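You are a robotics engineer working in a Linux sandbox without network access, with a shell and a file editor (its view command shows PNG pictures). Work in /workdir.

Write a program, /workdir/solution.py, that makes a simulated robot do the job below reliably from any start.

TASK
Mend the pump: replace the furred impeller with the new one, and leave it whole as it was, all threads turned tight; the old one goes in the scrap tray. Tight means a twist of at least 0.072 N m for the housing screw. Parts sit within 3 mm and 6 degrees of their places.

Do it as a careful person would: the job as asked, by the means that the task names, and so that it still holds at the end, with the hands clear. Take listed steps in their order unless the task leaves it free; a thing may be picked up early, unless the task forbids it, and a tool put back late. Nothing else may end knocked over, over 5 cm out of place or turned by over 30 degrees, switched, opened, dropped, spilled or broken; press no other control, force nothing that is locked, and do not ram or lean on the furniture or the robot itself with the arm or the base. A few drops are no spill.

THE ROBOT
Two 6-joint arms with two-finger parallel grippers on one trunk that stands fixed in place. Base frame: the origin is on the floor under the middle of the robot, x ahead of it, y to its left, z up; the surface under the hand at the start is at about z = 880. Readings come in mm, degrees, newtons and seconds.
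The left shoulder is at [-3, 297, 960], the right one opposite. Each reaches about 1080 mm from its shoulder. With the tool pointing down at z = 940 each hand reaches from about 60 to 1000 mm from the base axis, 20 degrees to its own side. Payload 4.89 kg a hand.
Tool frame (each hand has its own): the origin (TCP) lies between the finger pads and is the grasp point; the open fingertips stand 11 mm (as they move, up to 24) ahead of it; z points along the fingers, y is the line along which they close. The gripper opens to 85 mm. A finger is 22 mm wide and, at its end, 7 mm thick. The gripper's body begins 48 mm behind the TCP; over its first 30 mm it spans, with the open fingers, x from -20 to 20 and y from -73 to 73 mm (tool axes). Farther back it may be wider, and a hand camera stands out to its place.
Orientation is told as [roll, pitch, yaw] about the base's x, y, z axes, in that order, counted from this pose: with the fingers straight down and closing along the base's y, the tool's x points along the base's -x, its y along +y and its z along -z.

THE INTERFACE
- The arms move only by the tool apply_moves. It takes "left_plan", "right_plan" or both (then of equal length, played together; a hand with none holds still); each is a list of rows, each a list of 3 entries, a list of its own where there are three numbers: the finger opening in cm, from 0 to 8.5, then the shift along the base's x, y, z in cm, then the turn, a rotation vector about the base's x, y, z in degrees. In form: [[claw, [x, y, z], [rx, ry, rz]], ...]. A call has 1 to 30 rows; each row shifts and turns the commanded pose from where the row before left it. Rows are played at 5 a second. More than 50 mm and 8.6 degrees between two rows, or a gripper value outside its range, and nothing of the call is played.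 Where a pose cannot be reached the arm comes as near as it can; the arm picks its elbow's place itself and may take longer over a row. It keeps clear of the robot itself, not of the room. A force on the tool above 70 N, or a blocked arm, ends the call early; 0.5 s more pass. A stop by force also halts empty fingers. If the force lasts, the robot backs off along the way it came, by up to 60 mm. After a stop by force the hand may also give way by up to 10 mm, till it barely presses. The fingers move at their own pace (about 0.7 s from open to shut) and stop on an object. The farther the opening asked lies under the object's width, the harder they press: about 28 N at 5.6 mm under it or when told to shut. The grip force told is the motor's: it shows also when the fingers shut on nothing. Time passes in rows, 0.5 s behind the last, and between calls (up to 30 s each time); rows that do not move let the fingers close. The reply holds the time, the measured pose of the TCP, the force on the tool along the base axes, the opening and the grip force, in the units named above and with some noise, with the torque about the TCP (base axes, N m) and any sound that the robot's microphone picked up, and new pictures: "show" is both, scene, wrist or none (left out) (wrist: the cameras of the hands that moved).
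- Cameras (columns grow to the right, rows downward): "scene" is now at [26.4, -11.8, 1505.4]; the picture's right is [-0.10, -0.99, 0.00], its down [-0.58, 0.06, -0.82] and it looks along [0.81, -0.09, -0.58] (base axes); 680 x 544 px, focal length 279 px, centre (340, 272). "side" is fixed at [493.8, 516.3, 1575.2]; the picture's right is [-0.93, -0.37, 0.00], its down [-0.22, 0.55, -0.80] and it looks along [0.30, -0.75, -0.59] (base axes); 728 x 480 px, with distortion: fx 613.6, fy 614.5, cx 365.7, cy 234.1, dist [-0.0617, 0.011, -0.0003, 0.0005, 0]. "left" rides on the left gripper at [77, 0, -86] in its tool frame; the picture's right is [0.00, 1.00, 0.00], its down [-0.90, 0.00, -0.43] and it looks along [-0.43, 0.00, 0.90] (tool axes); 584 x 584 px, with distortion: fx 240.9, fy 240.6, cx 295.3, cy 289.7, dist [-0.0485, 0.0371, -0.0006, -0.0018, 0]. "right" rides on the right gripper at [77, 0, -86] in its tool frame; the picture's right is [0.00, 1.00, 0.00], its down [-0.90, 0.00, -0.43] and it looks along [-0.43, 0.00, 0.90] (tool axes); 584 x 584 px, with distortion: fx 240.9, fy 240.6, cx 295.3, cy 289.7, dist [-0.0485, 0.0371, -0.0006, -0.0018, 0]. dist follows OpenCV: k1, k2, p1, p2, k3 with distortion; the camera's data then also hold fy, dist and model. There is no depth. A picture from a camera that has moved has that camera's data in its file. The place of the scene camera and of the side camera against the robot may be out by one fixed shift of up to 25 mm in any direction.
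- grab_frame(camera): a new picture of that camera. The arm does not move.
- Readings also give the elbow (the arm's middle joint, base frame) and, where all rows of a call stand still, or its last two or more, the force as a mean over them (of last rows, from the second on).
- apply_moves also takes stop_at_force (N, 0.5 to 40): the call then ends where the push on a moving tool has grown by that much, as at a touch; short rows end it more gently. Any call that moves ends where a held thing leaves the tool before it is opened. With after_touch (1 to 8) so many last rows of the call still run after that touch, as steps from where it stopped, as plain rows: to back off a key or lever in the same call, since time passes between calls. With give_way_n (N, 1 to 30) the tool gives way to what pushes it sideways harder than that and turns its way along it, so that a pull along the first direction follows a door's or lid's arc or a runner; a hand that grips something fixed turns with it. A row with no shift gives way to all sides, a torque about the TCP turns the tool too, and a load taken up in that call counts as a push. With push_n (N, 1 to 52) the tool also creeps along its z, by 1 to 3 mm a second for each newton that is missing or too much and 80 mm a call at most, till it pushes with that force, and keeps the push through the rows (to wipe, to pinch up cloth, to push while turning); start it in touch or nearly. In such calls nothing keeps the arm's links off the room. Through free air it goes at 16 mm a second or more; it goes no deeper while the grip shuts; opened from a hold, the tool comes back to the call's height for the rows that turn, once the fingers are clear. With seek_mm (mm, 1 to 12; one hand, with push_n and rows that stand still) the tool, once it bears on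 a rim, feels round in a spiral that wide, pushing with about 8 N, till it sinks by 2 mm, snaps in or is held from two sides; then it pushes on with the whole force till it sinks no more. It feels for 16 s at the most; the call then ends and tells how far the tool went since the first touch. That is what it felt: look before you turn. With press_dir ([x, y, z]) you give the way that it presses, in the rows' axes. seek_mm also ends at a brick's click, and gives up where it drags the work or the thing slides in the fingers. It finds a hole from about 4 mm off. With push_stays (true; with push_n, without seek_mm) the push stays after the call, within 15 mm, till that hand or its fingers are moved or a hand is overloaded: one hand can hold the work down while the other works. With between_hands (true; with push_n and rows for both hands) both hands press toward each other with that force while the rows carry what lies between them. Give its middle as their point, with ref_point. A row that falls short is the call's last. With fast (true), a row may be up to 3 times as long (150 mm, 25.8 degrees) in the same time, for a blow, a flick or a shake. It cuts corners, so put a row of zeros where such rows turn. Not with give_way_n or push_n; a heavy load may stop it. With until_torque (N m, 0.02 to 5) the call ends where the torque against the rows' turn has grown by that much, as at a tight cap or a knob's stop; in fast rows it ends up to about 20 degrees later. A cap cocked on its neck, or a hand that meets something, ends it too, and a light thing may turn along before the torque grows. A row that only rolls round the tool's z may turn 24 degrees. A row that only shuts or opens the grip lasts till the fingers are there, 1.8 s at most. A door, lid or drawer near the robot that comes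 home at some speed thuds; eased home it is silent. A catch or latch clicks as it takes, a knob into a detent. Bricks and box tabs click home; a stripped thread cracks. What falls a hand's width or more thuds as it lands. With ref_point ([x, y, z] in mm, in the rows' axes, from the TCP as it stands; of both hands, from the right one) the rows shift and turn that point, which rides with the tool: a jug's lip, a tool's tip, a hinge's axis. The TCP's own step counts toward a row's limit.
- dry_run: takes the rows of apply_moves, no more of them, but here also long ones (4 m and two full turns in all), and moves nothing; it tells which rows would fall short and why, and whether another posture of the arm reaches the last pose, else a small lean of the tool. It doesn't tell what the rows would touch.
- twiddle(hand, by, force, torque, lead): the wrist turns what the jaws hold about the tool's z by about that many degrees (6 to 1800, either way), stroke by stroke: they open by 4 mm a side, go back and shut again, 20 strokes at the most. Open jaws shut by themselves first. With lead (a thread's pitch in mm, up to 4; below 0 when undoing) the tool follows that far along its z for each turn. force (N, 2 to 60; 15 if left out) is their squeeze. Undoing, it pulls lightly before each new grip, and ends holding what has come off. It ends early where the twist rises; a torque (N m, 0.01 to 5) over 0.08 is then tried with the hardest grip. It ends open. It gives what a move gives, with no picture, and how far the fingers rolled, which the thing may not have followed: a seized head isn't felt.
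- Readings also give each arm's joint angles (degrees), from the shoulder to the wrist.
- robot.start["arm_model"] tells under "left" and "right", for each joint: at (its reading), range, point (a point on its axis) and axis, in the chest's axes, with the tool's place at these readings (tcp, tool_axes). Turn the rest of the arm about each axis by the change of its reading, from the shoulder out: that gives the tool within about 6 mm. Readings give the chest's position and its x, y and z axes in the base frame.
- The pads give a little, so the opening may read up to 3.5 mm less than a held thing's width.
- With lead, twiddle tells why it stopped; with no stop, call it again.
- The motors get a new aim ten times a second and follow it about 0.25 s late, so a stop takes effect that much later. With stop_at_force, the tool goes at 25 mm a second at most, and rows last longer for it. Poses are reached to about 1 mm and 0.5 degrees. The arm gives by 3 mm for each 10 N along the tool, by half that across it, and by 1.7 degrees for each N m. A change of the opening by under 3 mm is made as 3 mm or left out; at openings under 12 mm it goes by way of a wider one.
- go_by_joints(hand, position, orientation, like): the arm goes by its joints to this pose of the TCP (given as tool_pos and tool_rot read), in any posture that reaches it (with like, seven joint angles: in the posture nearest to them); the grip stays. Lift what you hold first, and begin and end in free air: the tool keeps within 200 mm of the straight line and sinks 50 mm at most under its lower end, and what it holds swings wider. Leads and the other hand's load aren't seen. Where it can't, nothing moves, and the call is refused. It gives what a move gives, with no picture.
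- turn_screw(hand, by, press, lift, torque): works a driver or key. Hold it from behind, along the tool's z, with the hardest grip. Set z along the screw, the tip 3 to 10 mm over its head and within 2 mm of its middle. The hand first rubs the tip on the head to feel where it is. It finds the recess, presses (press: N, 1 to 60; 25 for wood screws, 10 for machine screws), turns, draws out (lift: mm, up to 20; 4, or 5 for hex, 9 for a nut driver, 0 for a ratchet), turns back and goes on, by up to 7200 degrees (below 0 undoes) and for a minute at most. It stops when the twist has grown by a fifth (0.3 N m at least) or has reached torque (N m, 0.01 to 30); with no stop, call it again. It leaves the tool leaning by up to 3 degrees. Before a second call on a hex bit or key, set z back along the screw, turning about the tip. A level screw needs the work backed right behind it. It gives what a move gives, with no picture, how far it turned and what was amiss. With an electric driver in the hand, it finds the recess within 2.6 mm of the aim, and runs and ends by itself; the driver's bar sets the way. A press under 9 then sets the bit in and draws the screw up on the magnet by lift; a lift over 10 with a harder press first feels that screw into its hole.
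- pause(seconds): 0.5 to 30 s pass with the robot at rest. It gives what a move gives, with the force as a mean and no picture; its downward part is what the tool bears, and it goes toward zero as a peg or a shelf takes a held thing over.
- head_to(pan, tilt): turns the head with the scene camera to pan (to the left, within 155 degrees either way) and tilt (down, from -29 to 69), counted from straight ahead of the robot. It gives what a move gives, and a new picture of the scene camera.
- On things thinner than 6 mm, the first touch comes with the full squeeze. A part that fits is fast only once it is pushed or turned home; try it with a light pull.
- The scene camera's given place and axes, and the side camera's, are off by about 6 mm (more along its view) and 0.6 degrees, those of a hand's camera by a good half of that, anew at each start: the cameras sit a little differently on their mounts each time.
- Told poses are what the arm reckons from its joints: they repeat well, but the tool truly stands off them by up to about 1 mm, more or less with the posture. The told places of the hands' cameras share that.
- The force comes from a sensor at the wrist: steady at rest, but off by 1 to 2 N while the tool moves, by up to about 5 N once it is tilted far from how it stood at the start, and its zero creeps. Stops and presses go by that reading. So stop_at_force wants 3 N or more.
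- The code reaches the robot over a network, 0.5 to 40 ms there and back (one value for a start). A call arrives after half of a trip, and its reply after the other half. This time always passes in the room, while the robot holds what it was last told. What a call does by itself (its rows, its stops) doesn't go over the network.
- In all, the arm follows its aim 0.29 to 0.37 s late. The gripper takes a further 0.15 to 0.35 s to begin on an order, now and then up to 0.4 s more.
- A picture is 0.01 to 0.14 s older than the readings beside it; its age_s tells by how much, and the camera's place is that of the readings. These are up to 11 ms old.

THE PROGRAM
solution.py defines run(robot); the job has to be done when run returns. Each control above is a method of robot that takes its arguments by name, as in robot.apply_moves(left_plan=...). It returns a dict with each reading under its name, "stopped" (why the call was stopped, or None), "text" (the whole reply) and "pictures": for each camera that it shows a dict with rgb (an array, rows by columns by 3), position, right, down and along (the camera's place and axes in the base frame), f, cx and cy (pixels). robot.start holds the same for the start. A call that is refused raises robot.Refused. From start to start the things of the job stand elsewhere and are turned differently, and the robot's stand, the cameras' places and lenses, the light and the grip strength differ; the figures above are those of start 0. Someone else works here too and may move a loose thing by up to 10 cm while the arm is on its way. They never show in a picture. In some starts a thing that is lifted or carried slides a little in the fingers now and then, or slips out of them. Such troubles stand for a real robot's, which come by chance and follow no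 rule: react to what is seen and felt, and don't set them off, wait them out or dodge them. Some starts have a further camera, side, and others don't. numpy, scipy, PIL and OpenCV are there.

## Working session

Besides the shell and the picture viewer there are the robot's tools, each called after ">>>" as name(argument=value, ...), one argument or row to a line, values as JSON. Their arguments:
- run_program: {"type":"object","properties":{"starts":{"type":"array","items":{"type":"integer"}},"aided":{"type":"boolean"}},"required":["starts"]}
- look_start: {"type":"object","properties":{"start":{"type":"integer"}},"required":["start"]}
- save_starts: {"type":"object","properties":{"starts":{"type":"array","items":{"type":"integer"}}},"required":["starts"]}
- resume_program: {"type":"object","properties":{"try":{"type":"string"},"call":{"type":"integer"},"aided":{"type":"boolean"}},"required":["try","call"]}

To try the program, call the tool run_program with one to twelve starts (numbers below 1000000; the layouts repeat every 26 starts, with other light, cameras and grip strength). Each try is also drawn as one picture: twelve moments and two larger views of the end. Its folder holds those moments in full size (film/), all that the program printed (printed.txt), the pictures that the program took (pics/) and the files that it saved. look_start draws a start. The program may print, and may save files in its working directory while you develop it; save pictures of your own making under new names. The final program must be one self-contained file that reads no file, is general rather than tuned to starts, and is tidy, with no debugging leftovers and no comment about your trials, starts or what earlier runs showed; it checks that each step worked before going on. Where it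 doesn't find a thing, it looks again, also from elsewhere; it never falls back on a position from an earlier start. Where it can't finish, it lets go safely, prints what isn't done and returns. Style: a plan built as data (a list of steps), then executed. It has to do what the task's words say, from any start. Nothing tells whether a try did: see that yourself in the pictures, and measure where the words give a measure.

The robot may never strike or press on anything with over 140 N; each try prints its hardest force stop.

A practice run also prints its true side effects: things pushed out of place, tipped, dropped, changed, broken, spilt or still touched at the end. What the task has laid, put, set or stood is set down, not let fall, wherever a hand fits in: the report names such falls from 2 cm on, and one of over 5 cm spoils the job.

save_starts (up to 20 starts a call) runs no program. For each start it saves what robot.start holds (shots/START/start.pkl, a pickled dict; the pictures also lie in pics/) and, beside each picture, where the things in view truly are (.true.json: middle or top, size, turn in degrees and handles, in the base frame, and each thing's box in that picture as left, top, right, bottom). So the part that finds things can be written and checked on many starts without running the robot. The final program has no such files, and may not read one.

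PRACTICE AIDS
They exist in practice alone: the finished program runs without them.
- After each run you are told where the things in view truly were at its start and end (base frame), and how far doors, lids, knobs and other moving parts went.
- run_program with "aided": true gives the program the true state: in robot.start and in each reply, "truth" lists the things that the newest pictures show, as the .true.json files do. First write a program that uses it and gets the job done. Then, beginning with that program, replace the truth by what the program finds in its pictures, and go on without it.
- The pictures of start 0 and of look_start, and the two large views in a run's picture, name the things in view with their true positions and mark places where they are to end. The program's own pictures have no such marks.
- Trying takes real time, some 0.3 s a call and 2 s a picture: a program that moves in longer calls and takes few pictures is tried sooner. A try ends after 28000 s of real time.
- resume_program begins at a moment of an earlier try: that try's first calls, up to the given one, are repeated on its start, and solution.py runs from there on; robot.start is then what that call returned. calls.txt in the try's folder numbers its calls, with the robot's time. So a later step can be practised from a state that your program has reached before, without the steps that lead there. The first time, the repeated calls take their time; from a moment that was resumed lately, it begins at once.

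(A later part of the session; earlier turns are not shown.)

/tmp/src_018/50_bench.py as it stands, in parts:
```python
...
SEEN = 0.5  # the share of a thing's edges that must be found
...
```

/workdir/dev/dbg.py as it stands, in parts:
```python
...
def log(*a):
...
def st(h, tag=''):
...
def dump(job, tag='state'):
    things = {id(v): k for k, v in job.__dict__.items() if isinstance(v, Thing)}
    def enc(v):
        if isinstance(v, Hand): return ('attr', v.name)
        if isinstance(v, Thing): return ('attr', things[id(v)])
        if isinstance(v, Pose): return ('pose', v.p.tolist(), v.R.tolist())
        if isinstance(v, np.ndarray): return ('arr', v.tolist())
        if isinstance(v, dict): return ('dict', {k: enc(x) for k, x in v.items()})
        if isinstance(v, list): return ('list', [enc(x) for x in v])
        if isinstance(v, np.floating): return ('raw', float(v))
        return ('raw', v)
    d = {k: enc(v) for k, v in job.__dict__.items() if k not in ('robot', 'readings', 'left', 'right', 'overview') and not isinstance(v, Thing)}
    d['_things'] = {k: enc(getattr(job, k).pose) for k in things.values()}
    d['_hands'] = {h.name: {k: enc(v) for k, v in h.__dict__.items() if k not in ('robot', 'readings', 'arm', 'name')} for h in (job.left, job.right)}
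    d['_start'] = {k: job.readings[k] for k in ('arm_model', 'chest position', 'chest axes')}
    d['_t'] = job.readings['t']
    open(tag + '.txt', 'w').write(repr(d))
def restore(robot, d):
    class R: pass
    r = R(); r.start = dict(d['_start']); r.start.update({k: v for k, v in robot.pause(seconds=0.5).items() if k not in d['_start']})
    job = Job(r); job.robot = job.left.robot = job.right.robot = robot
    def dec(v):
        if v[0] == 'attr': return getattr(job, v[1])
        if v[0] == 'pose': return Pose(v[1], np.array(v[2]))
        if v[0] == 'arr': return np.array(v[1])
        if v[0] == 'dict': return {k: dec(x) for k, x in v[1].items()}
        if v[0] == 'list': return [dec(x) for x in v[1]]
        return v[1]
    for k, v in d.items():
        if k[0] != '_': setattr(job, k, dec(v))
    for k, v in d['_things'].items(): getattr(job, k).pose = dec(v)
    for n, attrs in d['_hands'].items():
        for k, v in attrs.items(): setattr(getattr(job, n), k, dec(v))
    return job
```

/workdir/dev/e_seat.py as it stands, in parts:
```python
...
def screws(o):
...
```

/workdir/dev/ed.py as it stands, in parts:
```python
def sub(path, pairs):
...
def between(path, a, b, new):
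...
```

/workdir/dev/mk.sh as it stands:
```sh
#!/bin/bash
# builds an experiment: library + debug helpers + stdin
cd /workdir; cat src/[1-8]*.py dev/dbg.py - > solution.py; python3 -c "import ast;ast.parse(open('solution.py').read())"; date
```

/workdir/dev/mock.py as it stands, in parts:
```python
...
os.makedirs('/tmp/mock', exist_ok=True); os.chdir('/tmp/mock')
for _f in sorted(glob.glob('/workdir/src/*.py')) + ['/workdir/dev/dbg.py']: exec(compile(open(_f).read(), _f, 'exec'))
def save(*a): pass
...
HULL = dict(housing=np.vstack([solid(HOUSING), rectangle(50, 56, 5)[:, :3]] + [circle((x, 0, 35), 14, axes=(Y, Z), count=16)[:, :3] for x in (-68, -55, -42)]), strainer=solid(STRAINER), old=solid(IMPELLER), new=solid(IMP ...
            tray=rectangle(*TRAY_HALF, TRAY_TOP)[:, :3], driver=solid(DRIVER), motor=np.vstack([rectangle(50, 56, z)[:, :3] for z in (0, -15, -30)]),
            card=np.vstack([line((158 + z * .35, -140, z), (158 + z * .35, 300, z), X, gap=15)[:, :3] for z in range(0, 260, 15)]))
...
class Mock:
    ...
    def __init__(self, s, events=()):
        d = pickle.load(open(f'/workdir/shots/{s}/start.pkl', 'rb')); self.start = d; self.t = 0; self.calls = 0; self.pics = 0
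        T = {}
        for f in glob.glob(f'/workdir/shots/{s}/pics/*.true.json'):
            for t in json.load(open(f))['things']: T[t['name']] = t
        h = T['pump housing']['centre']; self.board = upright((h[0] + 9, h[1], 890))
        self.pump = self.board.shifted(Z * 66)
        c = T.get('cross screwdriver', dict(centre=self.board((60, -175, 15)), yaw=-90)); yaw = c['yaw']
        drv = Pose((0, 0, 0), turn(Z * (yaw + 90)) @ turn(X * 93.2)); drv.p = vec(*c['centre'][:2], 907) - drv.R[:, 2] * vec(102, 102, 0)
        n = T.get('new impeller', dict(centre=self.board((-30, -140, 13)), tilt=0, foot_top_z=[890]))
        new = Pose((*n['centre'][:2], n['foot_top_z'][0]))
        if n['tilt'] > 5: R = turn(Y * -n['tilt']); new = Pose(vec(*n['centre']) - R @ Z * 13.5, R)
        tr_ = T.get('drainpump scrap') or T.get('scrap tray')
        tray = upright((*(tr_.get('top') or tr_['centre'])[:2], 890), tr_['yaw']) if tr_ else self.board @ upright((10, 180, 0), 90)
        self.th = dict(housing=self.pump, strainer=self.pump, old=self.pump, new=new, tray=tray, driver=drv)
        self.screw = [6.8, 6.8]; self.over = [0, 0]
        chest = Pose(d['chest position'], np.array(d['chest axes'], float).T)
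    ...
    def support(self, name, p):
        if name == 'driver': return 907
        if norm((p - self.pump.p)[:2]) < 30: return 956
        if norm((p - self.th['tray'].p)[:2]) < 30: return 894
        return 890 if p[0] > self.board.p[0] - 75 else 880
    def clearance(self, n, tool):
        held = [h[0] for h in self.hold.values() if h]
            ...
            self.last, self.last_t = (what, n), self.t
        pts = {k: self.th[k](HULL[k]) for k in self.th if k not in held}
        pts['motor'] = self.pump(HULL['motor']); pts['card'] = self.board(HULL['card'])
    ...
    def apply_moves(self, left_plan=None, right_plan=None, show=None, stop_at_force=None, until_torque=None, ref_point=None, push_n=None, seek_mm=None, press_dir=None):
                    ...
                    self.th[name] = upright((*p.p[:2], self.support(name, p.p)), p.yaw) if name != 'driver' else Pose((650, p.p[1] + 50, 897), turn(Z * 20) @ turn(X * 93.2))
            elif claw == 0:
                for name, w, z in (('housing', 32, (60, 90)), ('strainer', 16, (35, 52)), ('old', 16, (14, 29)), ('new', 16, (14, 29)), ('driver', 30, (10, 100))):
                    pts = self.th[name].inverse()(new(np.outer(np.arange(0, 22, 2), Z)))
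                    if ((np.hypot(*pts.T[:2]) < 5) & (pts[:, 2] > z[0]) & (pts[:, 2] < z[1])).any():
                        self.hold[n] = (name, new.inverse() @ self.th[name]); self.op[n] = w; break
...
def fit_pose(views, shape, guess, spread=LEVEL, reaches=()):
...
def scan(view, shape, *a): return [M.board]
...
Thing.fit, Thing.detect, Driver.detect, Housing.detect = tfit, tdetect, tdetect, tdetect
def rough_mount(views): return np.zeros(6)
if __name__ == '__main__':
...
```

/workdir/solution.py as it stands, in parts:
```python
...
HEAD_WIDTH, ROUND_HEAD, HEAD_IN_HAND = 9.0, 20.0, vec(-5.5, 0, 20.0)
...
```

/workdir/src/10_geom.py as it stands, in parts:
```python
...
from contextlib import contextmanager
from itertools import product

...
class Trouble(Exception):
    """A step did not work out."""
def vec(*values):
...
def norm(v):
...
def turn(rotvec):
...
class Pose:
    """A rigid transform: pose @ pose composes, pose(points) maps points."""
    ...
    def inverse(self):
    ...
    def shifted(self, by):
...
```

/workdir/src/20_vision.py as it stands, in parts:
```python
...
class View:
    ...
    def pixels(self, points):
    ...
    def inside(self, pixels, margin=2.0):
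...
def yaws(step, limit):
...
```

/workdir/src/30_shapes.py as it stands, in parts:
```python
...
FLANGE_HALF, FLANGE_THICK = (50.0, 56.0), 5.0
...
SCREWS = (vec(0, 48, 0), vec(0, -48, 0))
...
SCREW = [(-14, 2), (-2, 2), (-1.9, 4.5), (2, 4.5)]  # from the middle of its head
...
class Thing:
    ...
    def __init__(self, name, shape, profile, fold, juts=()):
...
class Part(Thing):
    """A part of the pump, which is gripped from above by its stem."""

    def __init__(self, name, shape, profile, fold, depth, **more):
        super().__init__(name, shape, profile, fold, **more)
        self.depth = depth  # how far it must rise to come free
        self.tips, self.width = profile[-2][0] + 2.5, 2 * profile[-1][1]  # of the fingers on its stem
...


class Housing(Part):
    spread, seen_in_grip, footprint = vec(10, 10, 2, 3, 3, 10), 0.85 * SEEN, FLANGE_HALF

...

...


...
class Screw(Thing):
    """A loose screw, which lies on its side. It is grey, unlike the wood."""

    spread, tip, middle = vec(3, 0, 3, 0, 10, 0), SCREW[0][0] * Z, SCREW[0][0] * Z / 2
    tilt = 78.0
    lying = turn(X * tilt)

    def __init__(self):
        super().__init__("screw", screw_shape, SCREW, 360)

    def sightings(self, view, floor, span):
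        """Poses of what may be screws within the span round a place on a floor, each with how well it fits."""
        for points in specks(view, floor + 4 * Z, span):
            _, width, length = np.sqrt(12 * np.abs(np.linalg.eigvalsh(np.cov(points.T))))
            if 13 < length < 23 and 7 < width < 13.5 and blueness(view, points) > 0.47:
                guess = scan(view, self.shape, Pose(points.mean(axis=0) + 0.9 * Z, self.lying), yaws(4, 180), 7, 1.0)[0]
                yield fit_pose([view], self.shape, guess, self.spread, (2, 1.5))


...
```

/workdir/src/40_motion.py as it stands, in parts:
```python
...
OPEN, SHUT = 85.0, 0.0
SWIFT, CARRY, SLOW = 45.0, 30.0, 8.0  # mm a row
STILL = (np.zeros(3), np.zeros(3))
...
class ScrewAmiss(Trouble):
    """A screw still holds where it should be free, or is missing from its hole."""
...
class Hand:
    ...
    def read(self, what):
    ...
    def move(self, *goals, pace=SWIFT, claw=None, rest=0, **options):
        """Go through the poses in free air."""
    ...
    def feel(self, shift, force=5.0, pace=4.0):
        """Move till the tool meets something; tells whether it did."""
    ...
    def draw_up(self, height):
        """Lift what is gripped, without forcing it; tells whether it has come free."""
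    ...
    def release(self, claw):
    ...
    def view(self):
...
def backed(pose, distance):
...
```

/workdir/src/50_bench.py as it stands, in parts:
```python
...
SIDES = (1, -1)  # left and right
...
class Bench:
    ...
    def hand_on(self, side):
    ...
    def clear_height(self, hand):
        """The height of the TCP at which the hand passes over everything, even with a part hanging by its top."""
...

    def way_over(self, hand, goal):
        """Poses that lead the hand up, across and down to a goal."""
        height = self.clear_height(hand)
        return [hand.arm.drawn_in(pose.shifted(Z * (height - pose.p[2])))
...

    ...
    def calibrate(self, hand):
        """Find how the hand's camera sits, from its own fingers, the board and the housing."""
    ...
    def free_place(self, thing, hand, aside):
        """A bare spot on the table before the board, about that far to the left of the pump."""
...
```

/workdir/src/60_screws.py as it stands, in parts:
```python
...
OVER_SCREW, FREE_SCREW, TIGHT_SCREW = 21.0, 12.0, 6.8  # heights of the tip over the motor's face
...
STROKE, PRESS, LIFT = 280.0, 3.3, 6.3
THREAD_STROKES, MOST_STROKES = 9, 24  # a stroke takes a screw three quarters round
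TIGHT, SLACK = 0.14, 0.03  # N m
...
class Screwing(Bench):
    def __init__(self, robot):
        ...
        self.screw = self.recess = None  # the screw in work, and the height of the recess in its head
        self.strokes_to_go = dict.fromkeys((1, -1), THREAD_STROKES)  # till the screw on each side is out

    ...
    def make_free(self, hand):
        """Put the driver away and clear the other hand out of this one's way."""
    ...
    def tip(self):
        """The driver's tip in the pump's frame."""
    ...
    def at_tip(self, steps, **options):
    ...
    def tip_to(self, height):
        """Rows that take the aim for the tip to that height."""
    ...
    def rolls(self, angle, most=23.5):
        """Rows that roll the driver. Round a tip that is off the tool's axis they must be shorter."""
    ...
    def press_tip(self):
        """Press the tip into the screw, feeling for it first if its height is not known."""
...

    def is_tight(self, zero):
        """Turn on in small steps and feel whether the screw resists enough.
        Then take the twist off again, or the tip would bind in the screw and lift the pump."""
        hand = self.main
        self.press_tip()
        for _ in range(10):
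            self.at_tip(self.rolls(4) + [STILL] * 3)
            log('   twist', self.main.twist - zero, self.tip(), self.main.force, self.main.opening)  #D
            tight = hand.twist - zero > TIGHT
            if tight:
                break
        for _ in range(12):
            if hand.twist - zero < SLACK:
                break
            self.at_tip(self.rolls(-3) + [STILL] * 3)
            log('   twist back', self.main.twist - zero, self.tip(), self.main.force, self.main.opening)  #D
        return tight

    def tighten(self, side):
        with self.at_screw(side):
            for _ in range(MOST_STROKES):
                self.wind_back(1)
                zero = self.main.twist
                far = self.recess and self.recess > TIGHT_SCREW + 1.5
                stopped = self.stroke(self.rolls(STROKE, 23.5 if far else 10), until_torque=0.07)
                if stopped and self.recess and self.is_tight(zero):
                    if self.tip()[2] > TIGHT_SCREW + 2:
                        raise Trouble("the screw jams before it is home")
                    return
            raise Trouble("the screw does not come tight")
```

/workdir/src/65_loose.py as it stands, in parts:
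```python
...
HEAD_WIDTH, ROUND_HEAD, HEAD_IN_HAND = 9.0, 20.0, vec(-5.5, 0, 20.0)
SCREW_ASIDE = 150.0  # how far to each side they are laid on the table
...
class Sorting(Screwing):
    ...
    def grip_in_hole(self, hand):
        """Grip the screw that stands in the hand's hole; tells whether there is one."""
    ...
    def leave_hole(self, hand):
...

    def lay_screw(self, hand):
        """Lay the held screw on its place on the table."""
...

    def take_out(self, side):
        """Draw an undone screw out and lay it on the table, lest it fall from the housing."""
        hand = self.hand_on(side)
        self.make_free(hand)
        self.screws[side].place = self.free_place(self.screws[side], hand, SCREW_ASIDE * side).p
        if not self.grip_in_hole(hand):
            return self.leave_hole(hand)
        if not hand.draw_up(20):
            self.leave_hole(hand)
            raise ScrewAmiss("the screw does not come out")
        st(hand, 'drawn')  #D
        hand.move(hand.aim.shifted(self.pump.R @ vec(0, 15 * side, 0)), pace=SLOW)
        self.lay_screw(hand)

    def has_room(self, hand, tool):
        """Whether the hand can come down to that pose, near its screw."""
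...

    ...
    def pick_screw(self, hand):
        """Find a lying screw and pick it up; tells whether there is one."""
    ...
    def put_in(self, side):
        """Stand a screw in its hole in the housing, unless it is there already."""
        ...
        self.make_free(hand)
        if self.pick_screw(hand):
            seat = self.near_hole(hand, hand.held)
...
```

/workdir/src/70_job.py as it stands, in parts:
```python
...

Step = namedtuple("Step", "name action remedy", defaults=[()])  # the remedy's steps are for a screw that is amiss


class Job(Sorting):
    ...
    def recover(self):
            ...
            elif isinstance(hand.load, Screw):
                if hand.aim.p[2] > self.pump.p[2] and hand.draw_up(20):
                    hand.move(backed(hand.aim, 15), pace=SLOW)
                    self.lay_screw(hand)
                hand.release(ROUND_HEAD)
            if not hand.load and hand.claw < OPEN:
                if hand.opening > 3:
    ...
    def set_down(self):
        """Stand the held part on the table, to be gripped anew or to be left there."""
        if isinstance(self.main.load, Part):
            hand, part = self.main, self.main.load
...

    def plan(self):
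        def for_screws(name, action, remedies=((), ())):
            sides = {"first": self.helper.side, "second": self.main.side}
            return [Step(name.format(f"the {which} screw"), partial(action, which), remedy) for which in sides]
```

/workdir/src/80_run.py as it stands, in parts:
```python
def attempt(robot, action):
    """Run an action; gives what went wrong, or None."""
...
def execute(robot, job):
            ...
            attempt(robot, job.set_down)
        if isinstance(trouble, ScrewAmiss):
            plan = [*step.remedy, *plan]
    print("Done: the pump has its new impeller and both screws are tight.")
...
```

```bash
cd /workdir && python3 - <<'EOF'
import sys; sys.path.insert(0,'/workdir/dev')
from ed import *
between('70_job.py','    def plan(self):',None,'''    def plan(self):
        undoing = both_screws("undo the {} screw", self.undo)
        putting_in = both_screws("put in the {} screw", self.put_in)
        return [
            Step("find the pump", self.find_board),
            Step("calibrate the helper's camera", lambda: self.calibrate(self.helper)),
            Step("calibrate the main hand's camera", lambda: self.calibrate(self.main)),
            Step("note the places", self.note_places),
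            *undoing,
            *both_screws("take out the {} screw", self.take_out, undoing),
            Step("take off the housing", partial(self.set_aside, self.housing)),
            Step("take off the strainer", partial(self.set_aside, self.strainer)),
            Step("put the furred impeller in the scrap tray", self.scrap_old),
            Step("fit the new impeller", partial(self.mount, self.new)),
            Step("fit the strainer", partial(self.mount, self.strainer)),
            Step("fit the housing", partial(self.mount, self.housing)),
            *putting_in,
            *both_screws("tighten the {} screw", self.tighten, putting_in),
            Step("put the screwdriver back", self.return_driver),
            Step("clear the hands", self.clear_hands),
        ]
''')
sub('70_job.py',[
('''Step = namedtuple("Step", "name action remedy", defaults=[()])  # the remedy's steps are for a screw that is amiss
''','''Step = namedtuple("Step", "name action remedy", defaults=[None])  # the remedy is a step for a screw that is amiss


def both_screws(name, action, remedies=(None, None)):
    return [Step(name.format(word), partial(action, side), remedy)
            for word, side, remedy in zip(("left", "right"), SIDES, remedies)]
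'''),
('''                if hand.aim.p[2] > self.pump.p[2] and hand.draw_up(20):
                    hand.move(backed(hand.aim, 15), pace=SLOW)
                    self.lay_screw(hand)
                hand.release(ROUND_HEAD)
            if not hand.load and hand.claw < OPEN:''','''                self.draw_out(hand)
            elif not hand.load and hand.claw < OPEN:'''),
('''        """Stand the held part on the table, to be gripped anew or to be left there."""
''','''        """Set the held part or screw on the table, to be gripped anew or to be left there."""
        for hand in (self.left, self.right):
            if isinstance(hand.load, Screw):
                self.lay_screw(hand)
'''),
])
sub('80_run.py',[('''        if isinstance(trouble, ScrewAmiss):
            plan = [*step.remedy, *plan]''','''        if isinstance(trouble, ScrewAmiss) and step.remedy:
            plan = [step.remedy, *plan]''')])
sub('10_geom.py',[('from itertools import product','from functools import partial\nfrom itertools import product')])
sub('50_bench.py',[('''    def way_over(self, hand, goal):
        """Poses that lead the hand up, across and down to a goal."""
        height = self.clear_height(hand)''','''    def way_over(self, hand, goal, height=None):
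        """Poses that lead the hand up, across and down to a goal."""
        height = height or self.clear_height(hand)''')])
between('65_loose.py','    def take_out(self, side):','    def has_room','''    def take_out(self, side):
        """Draw an undone screw out and lay it on the table, lest it fall from the housing."""
        hand, screw = self.hand_on(side), self.screws[side]
        self.make_free(hand)
        if not hand.load:
            screw.place = self.free_place(screw, hand, SCREW_ASIDE * side).p
            if not self.grip_in_hole(hand):
                return self.leave_hole(hand)
            self.draw_out(hand)
        self.lay_screw(hand)

''')
sub('65_loose.py',[('''    def lay_screw(self, hand):''','''    def draw_out(self, hand):
        """Lift the held screw out of its hole and away from the housing."""
        if not hand.draw_up(20):
            self.leave_hole(hand)
            self.strokes_to_go[hand.side] = THREAD_STROKES // 3
            raise ScrewAmiss("the screw does not come out")
        st(hand, 'drawn')  #D
        hand.move(hand.aim.shifted(self.pump.R @ vec(0, 15 * hand.side, 0)), pace=SLOW)

    def lay_screw(self, hand):'''),
('        if self.pick_screw(hand):','        if hand.load or self.pick_screw(hand):')])
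sub('30_shapes.py',[
('''    tilt = 78.0
    lying = turn(X * tilt)
''','''    tilt, footprint = 78.0, (22.0, 22.0)
    lying = turn(X * tilt)
'''),
('''        super().__init__("screw", screw_shape, SCREW, 360)

    def sightings(self, view, floor, span):''','''        super().__init__("screw", screw_shape, SCREW, 360)
        self.place = None  # where it waits on the table

    @classmethod
    def sightings(cls, view, floor, span):'''),
('''                guess = scan(view, self.shape, Pose(points.mean(axis=0) + 0.9 * Z, self.lying), yaws(4, 180), 7, 1.0)[0]
                yield fit_pose([view], self.shape, guess, self.spread, (2, 1.5))''','''                guess = scan(view, screw_shape, Pose(points.mean(axis=0) + 0.9 * Z, cls.lying), yaws(4, 180), 7, 1.0)[0]
                yield fit_pose([view], screw_shape, guess, cls.spread, (2, 1.5))'''),
('''    """A part of the pump, which is gripped from above by its stem."""

''','''    """A part of the pump, which is gripped from above by its stem."""

    aside = 130.0  # how far to the pump's left it waits on the table

'''),
('''    spread, seen_in_grip, footprint = vec(10, 10, 2, 3, 3, 10), 0.85 * SEEN, FLANGE_HALF''','''    spread, seen_in_grip, footprint, aside = vec(10, 10, 2, 3, 3, 10), 0.85 * SEEN, FLANGE_HALF, 0.0'''),
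])
between('60_screws.py','    def is_tight(self, zero):','    def tighten','''    def is_tight(self, zero):
        """Turn on in small steps and feel whether the screw resists enough."""
        self.press_tip()
        for _ in range(10):
            self.at_tip(self.rolls(4) + [STILL] * 3)
            log('   twist', self.main.twist - zero, self.tip(), self.main.force, self.main.opening)  #D
            if self.main.twist - zero > TIGHT:
                return True
        return False

    def unbind(self, zero):
        """Take the twist off and draw the tip out; bound in the screw, it would lift the pump."""
        hand = self.main
        for _ in range(12):
            if hand.twist - zero < SLACK:
                self.at_tip(self.tip_to(self.recess))
                if not hand.feel(Z * LIFT, 4.5, 2.0):
                    return
                self.press_tip()
            self.at_tip(self.rolls(-3) + [STILL] * 3)
            log('   twist back', self.main.twist - zero, self.tip(), self.main.force, self.main.opening)  #D

''')
sub('60_screws.py',[('''                if stopped and self.recess and self.is_tight(zero):
                    if self.tip()[2] > TIGHT_SCREW + 2:
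                        raise Trouble("the screw jams before it is home")
                    return
''','''                if stopped and self.recess:
                    tight = self.is_tight(zero)
                    self.unbind(zero)
                    if tight and self.recess > TIGHT_SCREW + 2:
                        raise Trouble("the screw jams before it is home")
                    if tight:
                        return
'''),
('dict.fromkeys((1, -1), THREAD_STROKES)','dict.fromkeys(SIDES, THREAD_STROKES)')])
EOF
python3 - <<'EOF'
import re
s=open('/workdir/dev/dbg.py').read()
s=s.replace("things = {id(v): k for k, v in job.__dict__.items() if isinstance(v, Thing)}","job.screw_l, job.screw_r = job.screws[1], job.screws[-1]\n    things = {id(v): k for k, v in job.__dict__.items() if isinstance(v, Thing)}")
s=s.replace("if k not in ('robot', 'readings', 'left', 'right', 'overview')","if k not in ('robot', 'readings', 'left', 'right', 'overview', 'screws')")
s=s.replace("    d['_t'] =","    d['_places'] = {k: enc(v.place) for k, v in job.screws.items()}\n    d['_t'] =")
s=s.replace("    def dec(v):","    job.screw_l, job.screw_r = job.screws[1], job.screws[-1]\n    def dec(v):")
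s=s.replace("    for k, v in d['_things'].items(): getattr(job, k).pose = dec(v)","    for k, v in d['_things'].items():\n        if hasattr(job, k): getattr(job, k).pose = dec(v)\n    for k, v in d.get('_places', {}).items(): job.screws[k].place = dec(v)")
open('/workdir/dev/dbg.py','w').write(s)
EOF
cat dev/mockall.sh; sed -n 150,175p dev/mock.py
```

```text
#!/bin/bash
cd /workdir; (python3 dev/mock.py "range(0,13)" "${1:-()}" > /tmp/m1.txt 2>&1 & python3 dev/mock.py "range(13,26)" "${1:-()}" > /tmp/m2.txt 2>&1; wait); cat /tmp/m1.txt /tmp/m2.txt | awk '{k=$1; if(k==p && (k=="ELBOW"||k=="WRIST")) c++; else {if(c) print "      (+"c")"; c=0; print}; p=k}' | grep -v ^Done | cut -c1-${2:-100}
        builtins.print('   t', round(M.t), 'calls', M.calls, 'pics', M.pics, M.screw, {k: np.round(v.p).tolist() for k, v in M.th.items()})
```

```bash
cd /workdir && python3 - <<'EOF'
s=open('dev/mock.py').read()
s=s.replace("        self.screw = [6.8, 6.8]","        self.th['s0'], self.th['s1'] = (Pose(self.pump(p + Z * 12)) for p in SCREWS)\n        self.screw = [6.8, 6.8]")
s=s.replace("        if name == 'driver': return 907\n","        if name == 'driver': return 907\n        if name in ('s0', 's1'): return 968 if norm((p - self.pump.p)[:2]) < 52 else 894.5 if p[0] > self.board.p[0] - 75 else 884.5\n")
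s=s.replace("for k in self.th if k not in held}","for k in self.th if k not in held and k in HULL}")
s=s.replace("            elif claw == 0:\n","            elif claw == 0:\n                for name in ('s0', 's1'):\n                    if norm(new(HEAD_IN_HAND) - self.th[name].p) < 3: self.hold[n] = (name, new.inverse() @ self.th[name]); self.op[n] = 8.7\n")
s=s.replace("def rough_mount(views)","""def _sight(view, floor, span):
    for k in ('s0', 's1'):
        p = M.th[k]
        if np.abs(p.p - floor)[:2].max() < span and abs(p.p[2] - 4.5 - floor[2]) < 3 and view.inside(view.pixels(p.p)): yield p, .8
Screw.sightings = staticmethod(_sight)
def rough_mount(views)""")
open('dev/mock.py','w').write(s)
EOF
time python3 dev/mock.py "[0,3]" "[]" 2>&1 | cut -c1-330 | tail -40
```

```text
start 0
   CLOSE right new 339 [-113. -145.  -48.]
Done: the pump has its new impeller and both screws are tight.
   t 937 calls 478 pics 106 [np.float64(6.877136567233488), np.float64(6.877139782672518)] {'housing': [795.0, -120.0, 956.0], 'strainer': [795.0, -120.0, 956.0], 'old': [825.0, 3.0, 894.0], 'new': [795.0, -120.0, 956.0], 'tray': [825.0, 3.0, 890.0], 'driver': [855.0, -193.0, 907.0], 's0': [795.0, -72.0, 969.0], 's1': [795.0, -1
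start 3
Done: the pump has its new impeller and both screws are tight.
   t 851 calls 431 pics 98 [np.float64(6.877142152720942), np.float64(6.8771427528913085)] {'housing': [745.0, 80.0, 956.0], 'strainer': [745.0, 80.0, 956.0], 'old': [755.0, 270.0, 894.0], 'new': [745.0, 80.0, 956.0], 'tray': [755.0, 270.0, 890.0], 'driver': [805.0, 7.0, 907.0], 's0': [745.0, 128.0, 969.0], 's1': [745.0, 32.0, 9
real	0m55.098s
user	0m53.256s
sys	0m0.236s
```

```bash
cd /workdir && (dev/mockall.sh "()" 120 > /tmp/mockall.txt 2>&1 &) ; { echo "STATE = $(cat runs/040_start200/step6.txt)"; cat <<'EOF'
import traceback
def run(robot):
    job = restore(robot, STATE)
    job.driver_is_home = False
    for name, f in [('take L', lambda: job.take_out(1)), ('take R', lambda: job.take_out(-1)), ('put L', lambda: job.put_in(1)), ('put R', lambda: job.put_in(-1)), ('again R', lambda: job.put_in(-1))]:
        log('STEP', name, 't', job.readings['t'])
        try: f()
        except Exception: log('EXC', traceback.format_exc()); attempt(robot, job.recover)
EOF
} | dev/mk.sh
```

```text
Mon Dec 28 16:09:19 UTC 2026
```

>>> resume_program(
  try="040_start200",
  call=118,
  aided=true,
)

```text
start 200: the program ran to its end; ended at 603 s after 142 calls; force stops 0; side effects: none; picture: runs/048_start200/film.png
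truly, at the start (base frame, mm): new impeller middle [751.0, -79.0, 903.0], turned -169.0 degrees; pump housing middle [786.0, 30.0, 998.0], turned -90.0 degrees; housing screw middle [795.0, 78.0, 957.0], turned -90.0 degrees; housing screw middle [795.0, -18.0, 957.0], turned -90.0 degrees; drainpump scrap top [805.0, 220.0, 894.0], turned -90.0 degrees; scrap tray middle [805.0, 220.0, 904.0], turned -90.0 degrees
truly, at the end (base frame, mm): new impeller middle [751.0, -79.0, 903.0], turned -169.0 degrees; pump housing middle [787.0, 31.0, 998.0], turned -90.0 degrees; housing screw middle [796.0, 78.0, 962.0], turned 132.0 degrees; housing screw middle [795.0, -19.0, 963.0], turned -71.0 degrees; drainpump scrap top [805.0, 220.0, 894.0], turned -90.0 degrees; pump motor middle [796.0, 30.0, 934.0], turned -90.0 degrees; cross screwdriver middle [851.0, -147.0, 905.0], turned -90.0 degrees; drain pump job board middle [805.0, 30.0, 893.0], turned -90.0 degrees; scrap tray middle [805.0, 220.0, 904.0], turned -90.0 degrees; washed stamp middle [950.0, -310.0, 915.0], turned -90.0 degrees; drain pump leaflet middle [1062.0, 114.0, 1013.0], turned -89.0 degrees; ticket printer power switch middle [1104.0, -250.0, 944.0], turned to -0.0 degrees (shut 0.0, open 24.0); ticket printer print key middle [1145.0, -248.0, 992.0], slid to -0.0 (shut 0.0, open 3.0); ticket printer middle [1200.0, -210.0, 935.0], turned -90.0 degrees
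truly, parts that move: ticket printer power switch turns from 0 (shut) to 24 (open) degrees: -0 at the start, -0 to -0 on the way, -0 at the end; ticket printer print key slides from 0 (shut) to 3 (open) mm: -0 at the start, -0 to -0 on the way, -0 at the end; ticket printer lid turns from 0 (shut) to 95 (open) degrees: -0 at the start, -0 to -0 on the way, -0 at the end; tickets drawer slides from 0 (shut) to 390 (open) mm: 0 at the start, 0 to 0 on the way, 0 at the end
[ WARN:0@624.623] global loadsave.cpp:1063 imwrite_ Unsupported depth image for selected encoder is fallbacked to CV_8U.
```

```bash
cd /workdir && grep -v "in hand\|  pic " runs/048_start200/log.txt | cut -c1-200 | head -170; cat /tmp/mockall.txt | head -80
```

```text
STEP take L t 298.7
closing 179.7
grip t 319.2 right [774.4, -109.8, 1037.4] [0.1, -44.5, 89.7] F [2.5, -2.2, -3.7] T [0.39, 0.06, -0.04] op 27.1 21.6 J 71.4 -89.0 
taken [-85.58  -0.     5.78] [118.91  -0.     7.21]
roll 0.28
   STOP right 332.2 stopped in row 9 (right hand): the force on the tool changed by as much as was asked; the commanded pose now lies on the row's line, as far along as t
      fit screwdriver [850.16 -44.56 906.29] 0.9 92.8 share 0.82 colour 1.0
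place screw [-113.  150.  -10.]
      pump [0.71 0.   0.18] 0.72
    T housing screw [795.0, 78.0, 962.0] 133.0 0 [954.0, 970.0]
    T housing screw [795.0, -18.0, 962.0] 127.0 0 [954.0, 970.0]
      mid [795.77  92.7  982.56]
grip t 354.3 left [795.1, 95.2, 978.0] [-0.1, 77.8, 89.5] F [-2.9, 1.9, 0.3] T [-0.05, -0.11, 0.41] op 8.8 21.7 J 76.4 71.7 
drawn t 356.4 left [795.0, 95.3, 998.5] [0.0, 77.8, 89.6] F [-2.9, 1.9, -0.5] T [-0.14, -0.12, 0.39] op 8.8 22.2 J 75.6 71.7 
   STOP left 363.9 stopped in row 7 (left hand): the force on the tool changed by as much as was asked; the commanded pose now lies on the row's line, as far along as th
laid t 363.9 left [682.4, 173.6, 904.7] [-0.1, -0.1, 89.5] F [-0.4, -0.9, 0.0] T [0.13, -0.06, 0.0] op 8.8 22.2 J 88.4 99.6 stopped in row 7 (left hand): the force on the tool changed by as much as wa
      left [0.83 0.3  0.64]
    T housing screw [683.0, 185.0, 883.0] 168.0 78 [876.0, 891.0]
    T housing screw [795.0, -18.0, 962.0] 127.0 0 [954.0, 970.0]
      mid [682.54 185.01 883.47]
STEP take R t 366.5
place screw [-113. -150.  -10.]
      pump [ 1.05  0.85 -1.31] 0.64
    T housing screw [683.0, 185.0, 883.0] 168.0 78 [876.0, 891.0]
    T housing screw [795.0, -18.0, 962.0] 127.0 0 [954.0, 970.0]
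      mid [794.02 -34.02 983.43]
grip t 384.5 right [795.4, -36.6, 978.0] [-2.3, 78.2, -93.2] F [1.1, -4.3, -4.3] T [0.9, 0.16, 0.16] op 8.8 21.9 J 77.5 99.2 
drawn t 386.5 right [795.3, -36.6, 997.2] [-2.3, 78.2, -93.2] F [1.0, -4.5, -5.5] T [0.96, 0.15, 0.13] op 8.8 21.5 J 77.1 99.1 
   STOP right 391.2 stopped in row 17 (right hand): the held thing left the tool; the commanded pose is now the measured one
EXC Traceback (most recent call last):
  File "solution.py", line 2066, in run
    try: f()
         ~^^
  File "solution.py", line 2064, in <lambda>
    for name, f in [('take L', lambda: job.take_out(1)), ('take R', lambda: job.take_out(-1)), ('put L', lambda: job.put_in(1)), ('put R', lambda: job.put_in(-1)), ('again R', lambda: job.put_in(-1))]
                                                                            ~~~~~~~~~~~~^^^^
  File "solution.py", line 1660, in take_out
    self.lay_screw(hand)
    ~~~~~~~~~~~~~~^^^^^^
  File "solution.py", line 1642, in lay_screw
    hand.move(*self.way_beside(hand, down.shifted(5 * Z)), pace=20, rest=2)
    ~~~~~~~~~^^^^^^^^^^^^^^^^^^^^^^^^^^^^^^^^^^^^^^^^^^^^^^^^^^^^^^^^^^^^^^
  File "solution.py", line 854, in move
    stopped = self.play(self.way(goals, pace) + [STILL] * rest, **options)
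  File "solution.py", line 842, in play
    self.check_load("left the tool" in str(self.readings["stopped"]))
    ~~~~~~~~~~~~~~~^^^^^^^^^^^^^^^^^^^^^^^^^^^^^^^^^^^^^^^^^^^^^^^^^^
  File "solution.py", line 826, in check_load
    raise Trouble(f"the {lost.name} has slipped out of the {self.name} hand")
<run_path>.Trouble: the screw has slipped out of the right hand

STEP put L t 401.3
      speck 0 [681.87 179.27 894.43] -92.21 0.57
      speck -10.0 [682.22 179.04 884.44] -92.44 0.62
      room True
    T housing screw [683.0, 185.0, 883.0] 168.0 78 [876.0, 891.0]
    T housing screw [691.0, -87.0, 883.0] 152.0 78 [876.0, 891.0]
      mid [682.47 184.9  883.19]
   STOP left 417.2 stopped in row 6 (left hand): the force on the tool changed by as much as was asked; the commanded pose now lies on the row's line, as far along as th
grip t 419.2 left [682.7, 173.7, 904.6] [0.0, -0.1, 87.6] F [0.5, -0.6, 0.5] T [0.07, 0.06, 0.0] op 9.2 21.9 J 88.2 97.7 
      pump [ 0.73 -0.05  0.13] 0.73
    T housing screw [796.0, 93.0, 983.0] 135.0 3 [974.0, 991.0]
    T housing screw [691.0, -87.0, 883.0] 152.0 78 [876.0, 891.0]
      mid [796.07  92.79 983.51]
      ease 0 [0.3  0.44 8.35] [ 0.2 -0.1  0.1] [ 0.02 -0.01 -0.03]
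      ease 0 [0.3  0.54 7.55] [ 0.1  0.2 -0.2] [-0.04 -0.01 -0.01]
      ease 0 [0.3  0.54 7.55] [0. 0. 0.] [-0.01 -0.02  0.01]
      ease 0 [0.2  0.64 6.25] [ 0.4 -1.  -0.4] [-0.03  0.   -0.04]
      ease 0 [0.4  0.64 5.15] [-0.2 -0.7  0. ] [ 0.02 -0.02  0.04]
      ease 0 [0.4  0.64 5.25] [-0.1 -0.7 -0.3] [-0.02 -0.01  0.02]
      ease 0 [0.1  0.64 4.35] [-0.2 -0.7  0.2] [ 0.06 -0.01  0.03]
      ease 0 [0.2  0.64 3.15] [-0.3 -1.   0.4] [ 0.09 -0.03  0.04]
      ease 0 [0.2  0.64 3.25] [-0.4 -0.6  0.5] [ 0.08 -0.03  0.06]
      ease 0 [0.3  0.44 2.35] [-0.3 -1.   0.1] [ 0.03 -0.01  0.06]
   STOP left 442.6 stopped in row 4 (left hand): the force on the tool changed by as much as was asked; the commanded pose now lies on the row's line, as far along as th
inserted t 442.6 left [795.8, 96.5, 977.7] [-0.2, 77.9, 88.9] F [-2.4, 1.2, 1.0] T [0.02, -0.13, 0.35] op 8.8 21.6 J 75.5 69.4 stopped in row 4 (left hand): the force on the tool changed by as much as
      left [ 0.    0.64 -1.25]
    T housing screw [796.0, 78.0, 962.0] 132.0 0 [954.0, 970.0]
    T housing screw [691.0, -87.0, 883.0] 152.0 78 [876.0, 891.0]
STEP put R t 445.2
      speck 0 [686.77 -99.05 894.66] -100.87 0.77
      speck 0 [735.3  -68.1  894.56] -121.94 0.44
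      speck 0 [761.75 -99.17 894.36] 177.87 0.44
      speck -10.0 [689.71 -92.97 884.38] -102.04 0.79
      speck -10.0 [739.56 -63.81 884.6 ] -122.18 0.4
      speck -10.0 [768.5  -94.99 884.24] -166.13 0.38
      speck 0 [689.25 -92.65 894.5 ] -109.23 0.54
      speck -10.0 [689.74 -92.3  884.44] -107.21 0.69
      room True
    T housing screw [796.0, 78.0, 962.0] 132.0 0 [954.0, 970.0]
    T housing screw [691.0, -87.0, 883.0] 152.0 78 [876.0, 891.0]
      mid [691.47 -86.7  883.19]
grip t 474.1 right [687.9, -97.4, 903.9] [0.1, -0.3, 72.7] F [-1.0, 0.2, -0.8] T [-0.03, -0.11, 0.0] op 8.8 21.9 J 81.1 -56.5 
      pump [ 1.41  2.04 -1.17] 0.65
    T housing screw [796.0, 78.0, 962.0] 132.0 0 [954.0, 970.0]
    T housing screw [793.0, -33.0, 984.0] -45.0 1 [976.0, 992.0]
      mid [793.24 -33.5  983.03]
      ease 0 [-0.03  0.17  8.5 ] [-0.7 -0.3 -0.4] [ 0.09 -0.03 -0.09]
      ease 0 [-0.03  0.17  8.5 ] [-0.2 -0.3 -0.1] [ 0.02 -0.01 -0.04]
      ease 0 [0.07 0.07 7.2 ] [-0.3  0.   0. ] [ 0.   -0.02 -0.03]
      ease 0 [-0.03  0.17  6.3 ] [-0.3  0.2 -0.4] [ 0.06 -0.02 -0.03]
      ease 0 [-0.03  0.07  5.3 ] [-0.5  0.3 -0.5] [ 0.06 -0.03 -0.05]
      ease 0 [-0.03  0.07  5.4 ] [-0.6  0.3 -0.4] [ 0.05 -0.02 -0.07]
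      ease 0 [0.07 0.07 4.3 ] [-0.3 -0.1 -0.5] [ 0.07 -0.04 -0.02]
      ease 0 [-0.23 -0.03  3.5 ] [-0.4 -0.8 -0.6] [ 0.09 -0.03 -0.03]
      ease 0 [-0.23 -0.03  3.6 ] [-0.4 -0.5 -0.5] [ 0.08 -0.03 -0.03]
      ease 0 [-0.03 -0.03  2.6 ] [-0.4 -0.4 -0.3] [ 0.06 -0.03 -0.03]
inserted t 501.3 right [795.1, -34.6, 978.5] [-1.6, 77.9, -91.7] F [1.2, -4.8, -2.0] T [0.95, 0.17, 0.16] op 8.8 21.7 J 76.7 96.2 
      left [-0.13 -0.03 -0.4 ]
    T housing screw [796.0, 78.0, 962.0] 132.0 0 [954.0, 970.0]
    T housing screw [795.0, -19.0, 963.0] -71.0 25 [954.0, 973.0]
STEP again R t 504.0
      speck 0 [734.95 -65.8  894.43] -128.76 0.58
      speck 0 [740.55 -65.26 894.4 ] 89.2 0.62
      speck 0 [761.86 -98.8  894.45] 172.76 0.67
      speck -10.0 [745.02 -63.46 884.46] 89.25 0.58
      speck -10.0 [767.13 -97.81 884.36] 174.42 0.64
      speck 0 [745.55 -79.62 894.45] -150.56 0.42
      speck 0 [749.06 -65.77 894.51] 108.74 0.55
      speck 0 [752.03 -75.44 894.4 ] 172.97 0.47
      speck 0 [812.4    8.16 894.75] 18.63 0.29
      speck -10.0 [736.67 -63.39 884.38] 41.11 0.42
      speck -10.0 [815.39  13.07 884.7 ] 17.93 0.3
      speck 0 [746.43 -66.27 894.53] 85.21 0.64
      speck 0 [758.95 -58.51 894.35] 71.44 0.77
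      speck 0 [787.19  -3.49 894.45] 150.09 0.31
      speck -10.0 [793.89  -0.95 884.61] 150.57 0.38
      speck -10.0 [747.86 -83.93 884.4 ] -44.83 0.33
      speck 0 [584.26 228.03 894.44] 145.57 0.43
      speck 0 [796.92  44.87 894.49] 145.64 0.56
      speck -10.0 [802.31  44.5  884.51] 146.94 0.53
      speck -10.0 [907.03  76.4  884.64] 106.26 0.33
      speck -10.0 [919.35  51.35 884.53] -70.04 0.5
      speck 0 [807.11  -1.66 894.33] 15.08 0.31
      speck 0 [817.31  -0.06 894.51] 159.74 0.4
      speck -10.0 [809.61   1.38 884.25] 11.93 0.36
      speck -10.0 [ 989.01 -110.06  884.33] 108.92 0.24
      speck 0 [728.47 -99.78 894.39] 41.66 0.67
      speck -10.0 [732.5  -95.26 884.34] 42.85 0.69
      pump [ 1.48  1.6  -1.01] 0.63
    T housing screw [796.0, 78.0, 962.0] 132.0 0 [954.0, 970.0]
    T housing screw [795.0, -19.0, 963.0] -71.0 25 [954.0, 973.0]
      mid [793.87 -34.34 983.1 ]
grip t 600.4 right [794.8, -36.3, 978.2] [-0.8, 77.8, -91.6] F [0.7, -4.7, -4.7] T [0.94, 0.17, 0.15] op 8.8 21.6 J 77.5 98.9 
    T housing screw [796.0, 78.0, 962.0] 132.0 0 [954.0, 970.0]
    T housing screw [795.0, -19.0, 963.0] -71.0 25 [953.0, 973.0]
start 0
   CLOSE right new 339 [-113. -145.  -48.]
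   t 937 calls 478 pics 106 [np.float64(6.877136567233488), np.float64(6.877139782672518)] {'housing': [795.0, -120.0, 9
start 1
   CLOSE right new 295 [-113. -145.  -52.]
   t 855 calls 431 pics 98 [np.float64(6.877142708190756), np.float64(6.877435765683313)] {'housing': [795.0, 30.0, 956.
start 2
   CLOSE right new 338 [-113. -145.  -48.]
   t 938 calls 478 pics 106 [np.float64(6.8773496924283135), np.float64(6.877142856891061)] {'housing': [795.0, -70.0, 9
start 3
   t 851 calls 431 pics 98 [np.float64(6.877142152720942), np.float64(6.8771427528913085)] {'housing': [745.0, 80.0, 956
start 4
   t 935 calls 478 pics 106 [np.float64(6.877564757857107), np.float64(6.877217347014251)] {'housing': [845.0, -120.0, 9
start 5
   CLOSE right new 297 [-113. -145.  -48.]
   t 856 calls 431 pics 98 [np.float64(6.8771411220336836), np.float64(6.877674068593712)] {'housing': [795.0, 30.0, 956
start 6
   CLOSE right new 337 [-113. -145.  -51.]
   t 936 calls 478 pics 106 [np.float64(6.877347467522859), np.float64(6.877142100426442)] {'housing': [795.0, -70.0, 95
start 7
   t 852 calls 431 pics 98 [np.float64(6.877142740492096), np.float64(6.8771425772465085)] {'housing': [745.0, 80.0, 956
start 8
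   t 936 calls 478 pics 106 [np.float64(6.877346745677737), np.float64(6.877142502119457)] {'housing': [795.0, -70.0, 95
start 9
   t 938 calls 478 pics 106 [np.float64(6.87769672625237), np.float64(6.877135640133129)] {'housing': [795.0, -20.0, 956
start 10
   CLOSE right new 296 [-113. -145.  -51.]
   t 856 calls 431 pics 98 [np.float64(6.877140559600991), np.float64(6.877651539208756)] {'housing': [795.0, 30.0, 956.
start 11
   CLOSE right new 286 [  60. -116.  -42.]
   t 933 calls 478 pics 106 [np.float64(6.87756602226965), np.float64(6.877180760314789)] {'housing': [845.0, -120.0, 95
start 12
   CLOSE right new 337 [-113. -145.  -51.]
   ELBOW right 8.554591790206734 773
      (+1)
   t 937 calls 478 pics 106 [np.float64(6.877140535219939), np.float64(6.877142352975528)] {'housing': [795.0, -120.0, 9
start 13
   t 938 calls 478 pics 106 [np.float64(6.877693449971043), np.float64(6.8771391112431415)] {'housing': [795.0, -20.0, 9
start 14
   t 855 calls 431 pics 98 [np.float64(6.877141641811419), np.float64(6.8774171931321835)] {'housing': [795.0, 30.0, 956
start 15
   t 937 calls 478 pics 106 [np.float64(6.877696037208987), np.float64(6.8771333828672025)] {'housing': [795.0, -20.0, 9
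start 16
   CLOSE right new 296 [-113. -145.  -52.]
   t 855 calls 431 pics 98 [np.float64(6.877141252340521), np.float64(6.877560523213005)] {'housing': [795.0, 30.0, 956.
start 17
   t 936 calls 478 pics 106 [np.float64(6.8771320738504995), np.float64(6.877141814656091)] {'housing': [795.0, -120.0, 
start 18
   t 854 calls 431 pics 98 [np.float64(6.8771420848463185), np.float64(6.877560395546818)] {'housing': [795.0, 30.0, 956
start 19
   t 936 calls 478 pics 106 [np.float64(6.87769229286588), np.float64(6.877137470542244)] {'housing': [795.0, -20.0, 956
start 20
   CLOSE right new 337 [-113. -144.  -52.]
   t 938 calls 478 pics 106 [np.float64(6.877697196680685), np.float64(6.8771453700637)] {'housing': [795.0, -20.0, 956.
start 21
   t 938 calls 478 pics 106 [np.float64(6.87769308158829), np.float64(6.877132324341658)] {'housing': [795.0, -20.0, 956
start 22
   t 851 calls 431 pics 98 [np.float64(6.8771423312468825), np.float64(6.877142651128444)] {'housing': [745.0, 80.0, 956
start 23
   t 936 calls 478 pics 106 [np.float64(6.877352944606211), np.float64(6.877142750356046)] {'housing': [795.0, -70.0, 95
start 24
   CLOSE right new 337 [-113. -145.  -48.]
   t 934 calls 478 pics 106 [np.float64(6.877563083080385), np.float64(6.877174980658206)] {'housing': [845.0, -120.0, 9
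start 25
   t 852 calls 431 pics 98 [np.float64(6.877142510416575), np.float64(6.877142856783595)] {'housing': [745.0, 80.0, 956.
```

```bash
cd /workdir && grep -h "T housing screw" runs/0[3-4]*/log.txt | awk '{gsub(/[\[\],]/,""); if ($6>958 && $6<970) print $6, $8}' | sort | uniq -c | sort -k2,2n -k3,3n | head -40; grep -n "" runs/048_start200/calls.txt | sed -n '30,50p;95,145p' | cut -c1-150
```

```text
      2 960.0 0
   1191 962.0 0
      2 962.0 1
      1 962.0 26
      1 963.0 22
      3 963.0 25
      2 964.0 1
      2 964.0 4
      1 964.0 7
      1 964.0 44
     12 964.0 78
30:30 97.5 s apply_moves
31:31 99.6 s apply_moves
32:32 100.4 s apply_moves
33:33 101.8 s apply_moves
34:34 103.6 s apply_moves
35:35 104.6 s apply_moves
36:36 107.8 s apply_moves
37:37 110.9 s apply_moves
38:38 111.9 s apply_moves
39:39 113.1 s apply_moves
40:40 114.3 s apply_moves
41:41 117.4 s apply_moves
42:42 118.6 s apply_moves
43:43 121.0 s apply_moves
44:44 122.2 s apply_moves
45:45 125.3 s apply_moves
46:46 129.3 s apply_moves
47:47 130.6 s apply_moves
48:48 133.6 s apply_moves
49:49 137.6 s apply_moves
50:50 138.9 s apply_moves
95:95 249.0 s apply_moves
96:96 252.0 s apply_moves
97:97 256.0 s apply_moves
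98:98 257.2 s apply_moves
99:99 258.5 s apply_moves
100:100 261.5 s apply_moves
101:101 265.5 s apply_moves
102:102 266.8 s apply_moves
103:103 270.0 s apply_moves
104:104 274.0 s apply_moves
105:105 275.2 s apply_moves
106:106 276.4 s apply_moves
107:107 277.7 s apply_moves
108:108 278.9 s apply_moves
109:109 281.9 s apply_moves
110:110 285.9 s apply_moves
111:111 287.2 s apply_moves
112:112 288.4 s apply_moves
113:113 289.6 s apply_moves
114:114 290.8 s apply_moves
115:115 293.8 s apply_moves
116:116 296.8 s apply_moves
117:117 297.7 s apply_moves
118:118 297.7 s grab_frame
119:119 298.7 s pause
120:120 302.6 s apply_moves
121:121 304.6 s apply_moves
122:122 308.5 s apply_moves
123:123 309.3 s apply_moves
124:124 310.4 s apply_moves
125:125 311.6 s apply_moves
126:126 312.8 s apply_moves
127:127 314.0 s apply_moves
128:128 317.0 s apply_moves
129:129 318.4 s apply_moves
130:130 319.2 s apply_moves
131:131 320.6 s apply_moves
132:132 322.9 s apply_moves
133:133 323.9 s apply_moves
134:134 326.3 s apply_moves
135:135 328.2 s apply_moves
136:136 329.9 s apply_moves
137:137 332.2 s apply_moves
138:138 333.4 s apply_moves
139:139 335.2 s apply_moves
140:140 337.7 s apply_moves
141:141 340.1 s apply_moves
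142:142 342.1 s apply_moves
143:143 346.4 s apply_moves
144:144 348.1 s apply_moves
145:145 349.3 s apply_moves
```

```bash
cd /workdir && grep -n "T housing screw" runs/0[3-4]*/log.txt | awk '{l=$0; gsub(/[\[\],]/,""); if ($7>958 && $7<970 && $9>5 && $9<60) print l}' | cut -c1-150; tail -3 runs/048_start200/calls.txt; ls runs/048_start200; grep -n "  pic \|STEP" runs/048_start200/log.txt | head -30
```

```text
runs/038_start113/log.txt:282:    T housing screw [792.0, 30.0, 964.0] 162.0 44 [954.0, 973.0]
runs/038_start113/log.txt:283:    T housing screw [797.0, -67.0, 962.0] 20.0 26 [952.0, 971.0]
runs/038_start115/log.txt:260:    T housing screw [846.0, -166.0, 963.0] 161.0 22 [953.0, 973.0]
runs/046_start319/log.txt:312:    T housing screw [738.0, 29.0, 964.0] 143.0 7 [955.0, 973.0]
runs/048_start200/log.txt:124:    T housing screw [795.0, -19.0, 963.0] -71.0 25 [954.0, 973.0]
runs/048_start200/log.txt:173:    T housing screw [795.0, -19.0, 963.0] -71.0 25 [954.0, 973.0]
runs/048_start200/log.txt:177:    T housing screw [795.0, -19.0, 963.0] -71.0 25 [953.0, 973.0]
258 601.8 s apply_moves
259 603.2 s apply_moves
260 603.2 s grab_frame
calls.txt
film
film.png
free3.png
free5.png
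log.txt
pics
printed.txt
solution.py
v001.pkl
v002.pkl
v003.pkl
v004.pkl
v005.pkl
v006.pkl
v007.pkl
v008.pkl
v009.pkl
v010.pkl
v011.pkl
v012.pkl
v013.pkl
v014.pkl
v015.pkl
v016.pkl
v017.pkl
v018.pkl
v019.pkl
v020.pkl
v021.pkl
v022.pkl
v023.pkl
v024.pkl
v025.pkl
v026.pkl
v027.pkl
v028.pkl
v029.pkl
v030.pkl
1:STEP take L t 298.7
2:  pic 1 left
9:  pic 2 right
11:  pic 3 left
13:  pic 4 left
26:STEP take R t 366.5
27:  pic 5 right
29:  pic 6 right
59:STEP put L t 401.3
60:  pic 7 left
69:  pic 8 left
89:STEP put R t 445.2
90:  pic 9 right
91:  pic 10 right
98:  pic 11 right
106:  pic 12 right
125:STEP again R t 504.0
126:  pic 13 right
127:  pic 14 right
133:  pic 15 right
134:  pic 16 right
135:  pic 17 right
136:  pic 18 right
143:  pic 19 right
144:  pic 20 right
149:  pic 21 right
151:  pic 22 right
152:  pic 23 right
154:  pic 24 right
159:  pic 25 right
```

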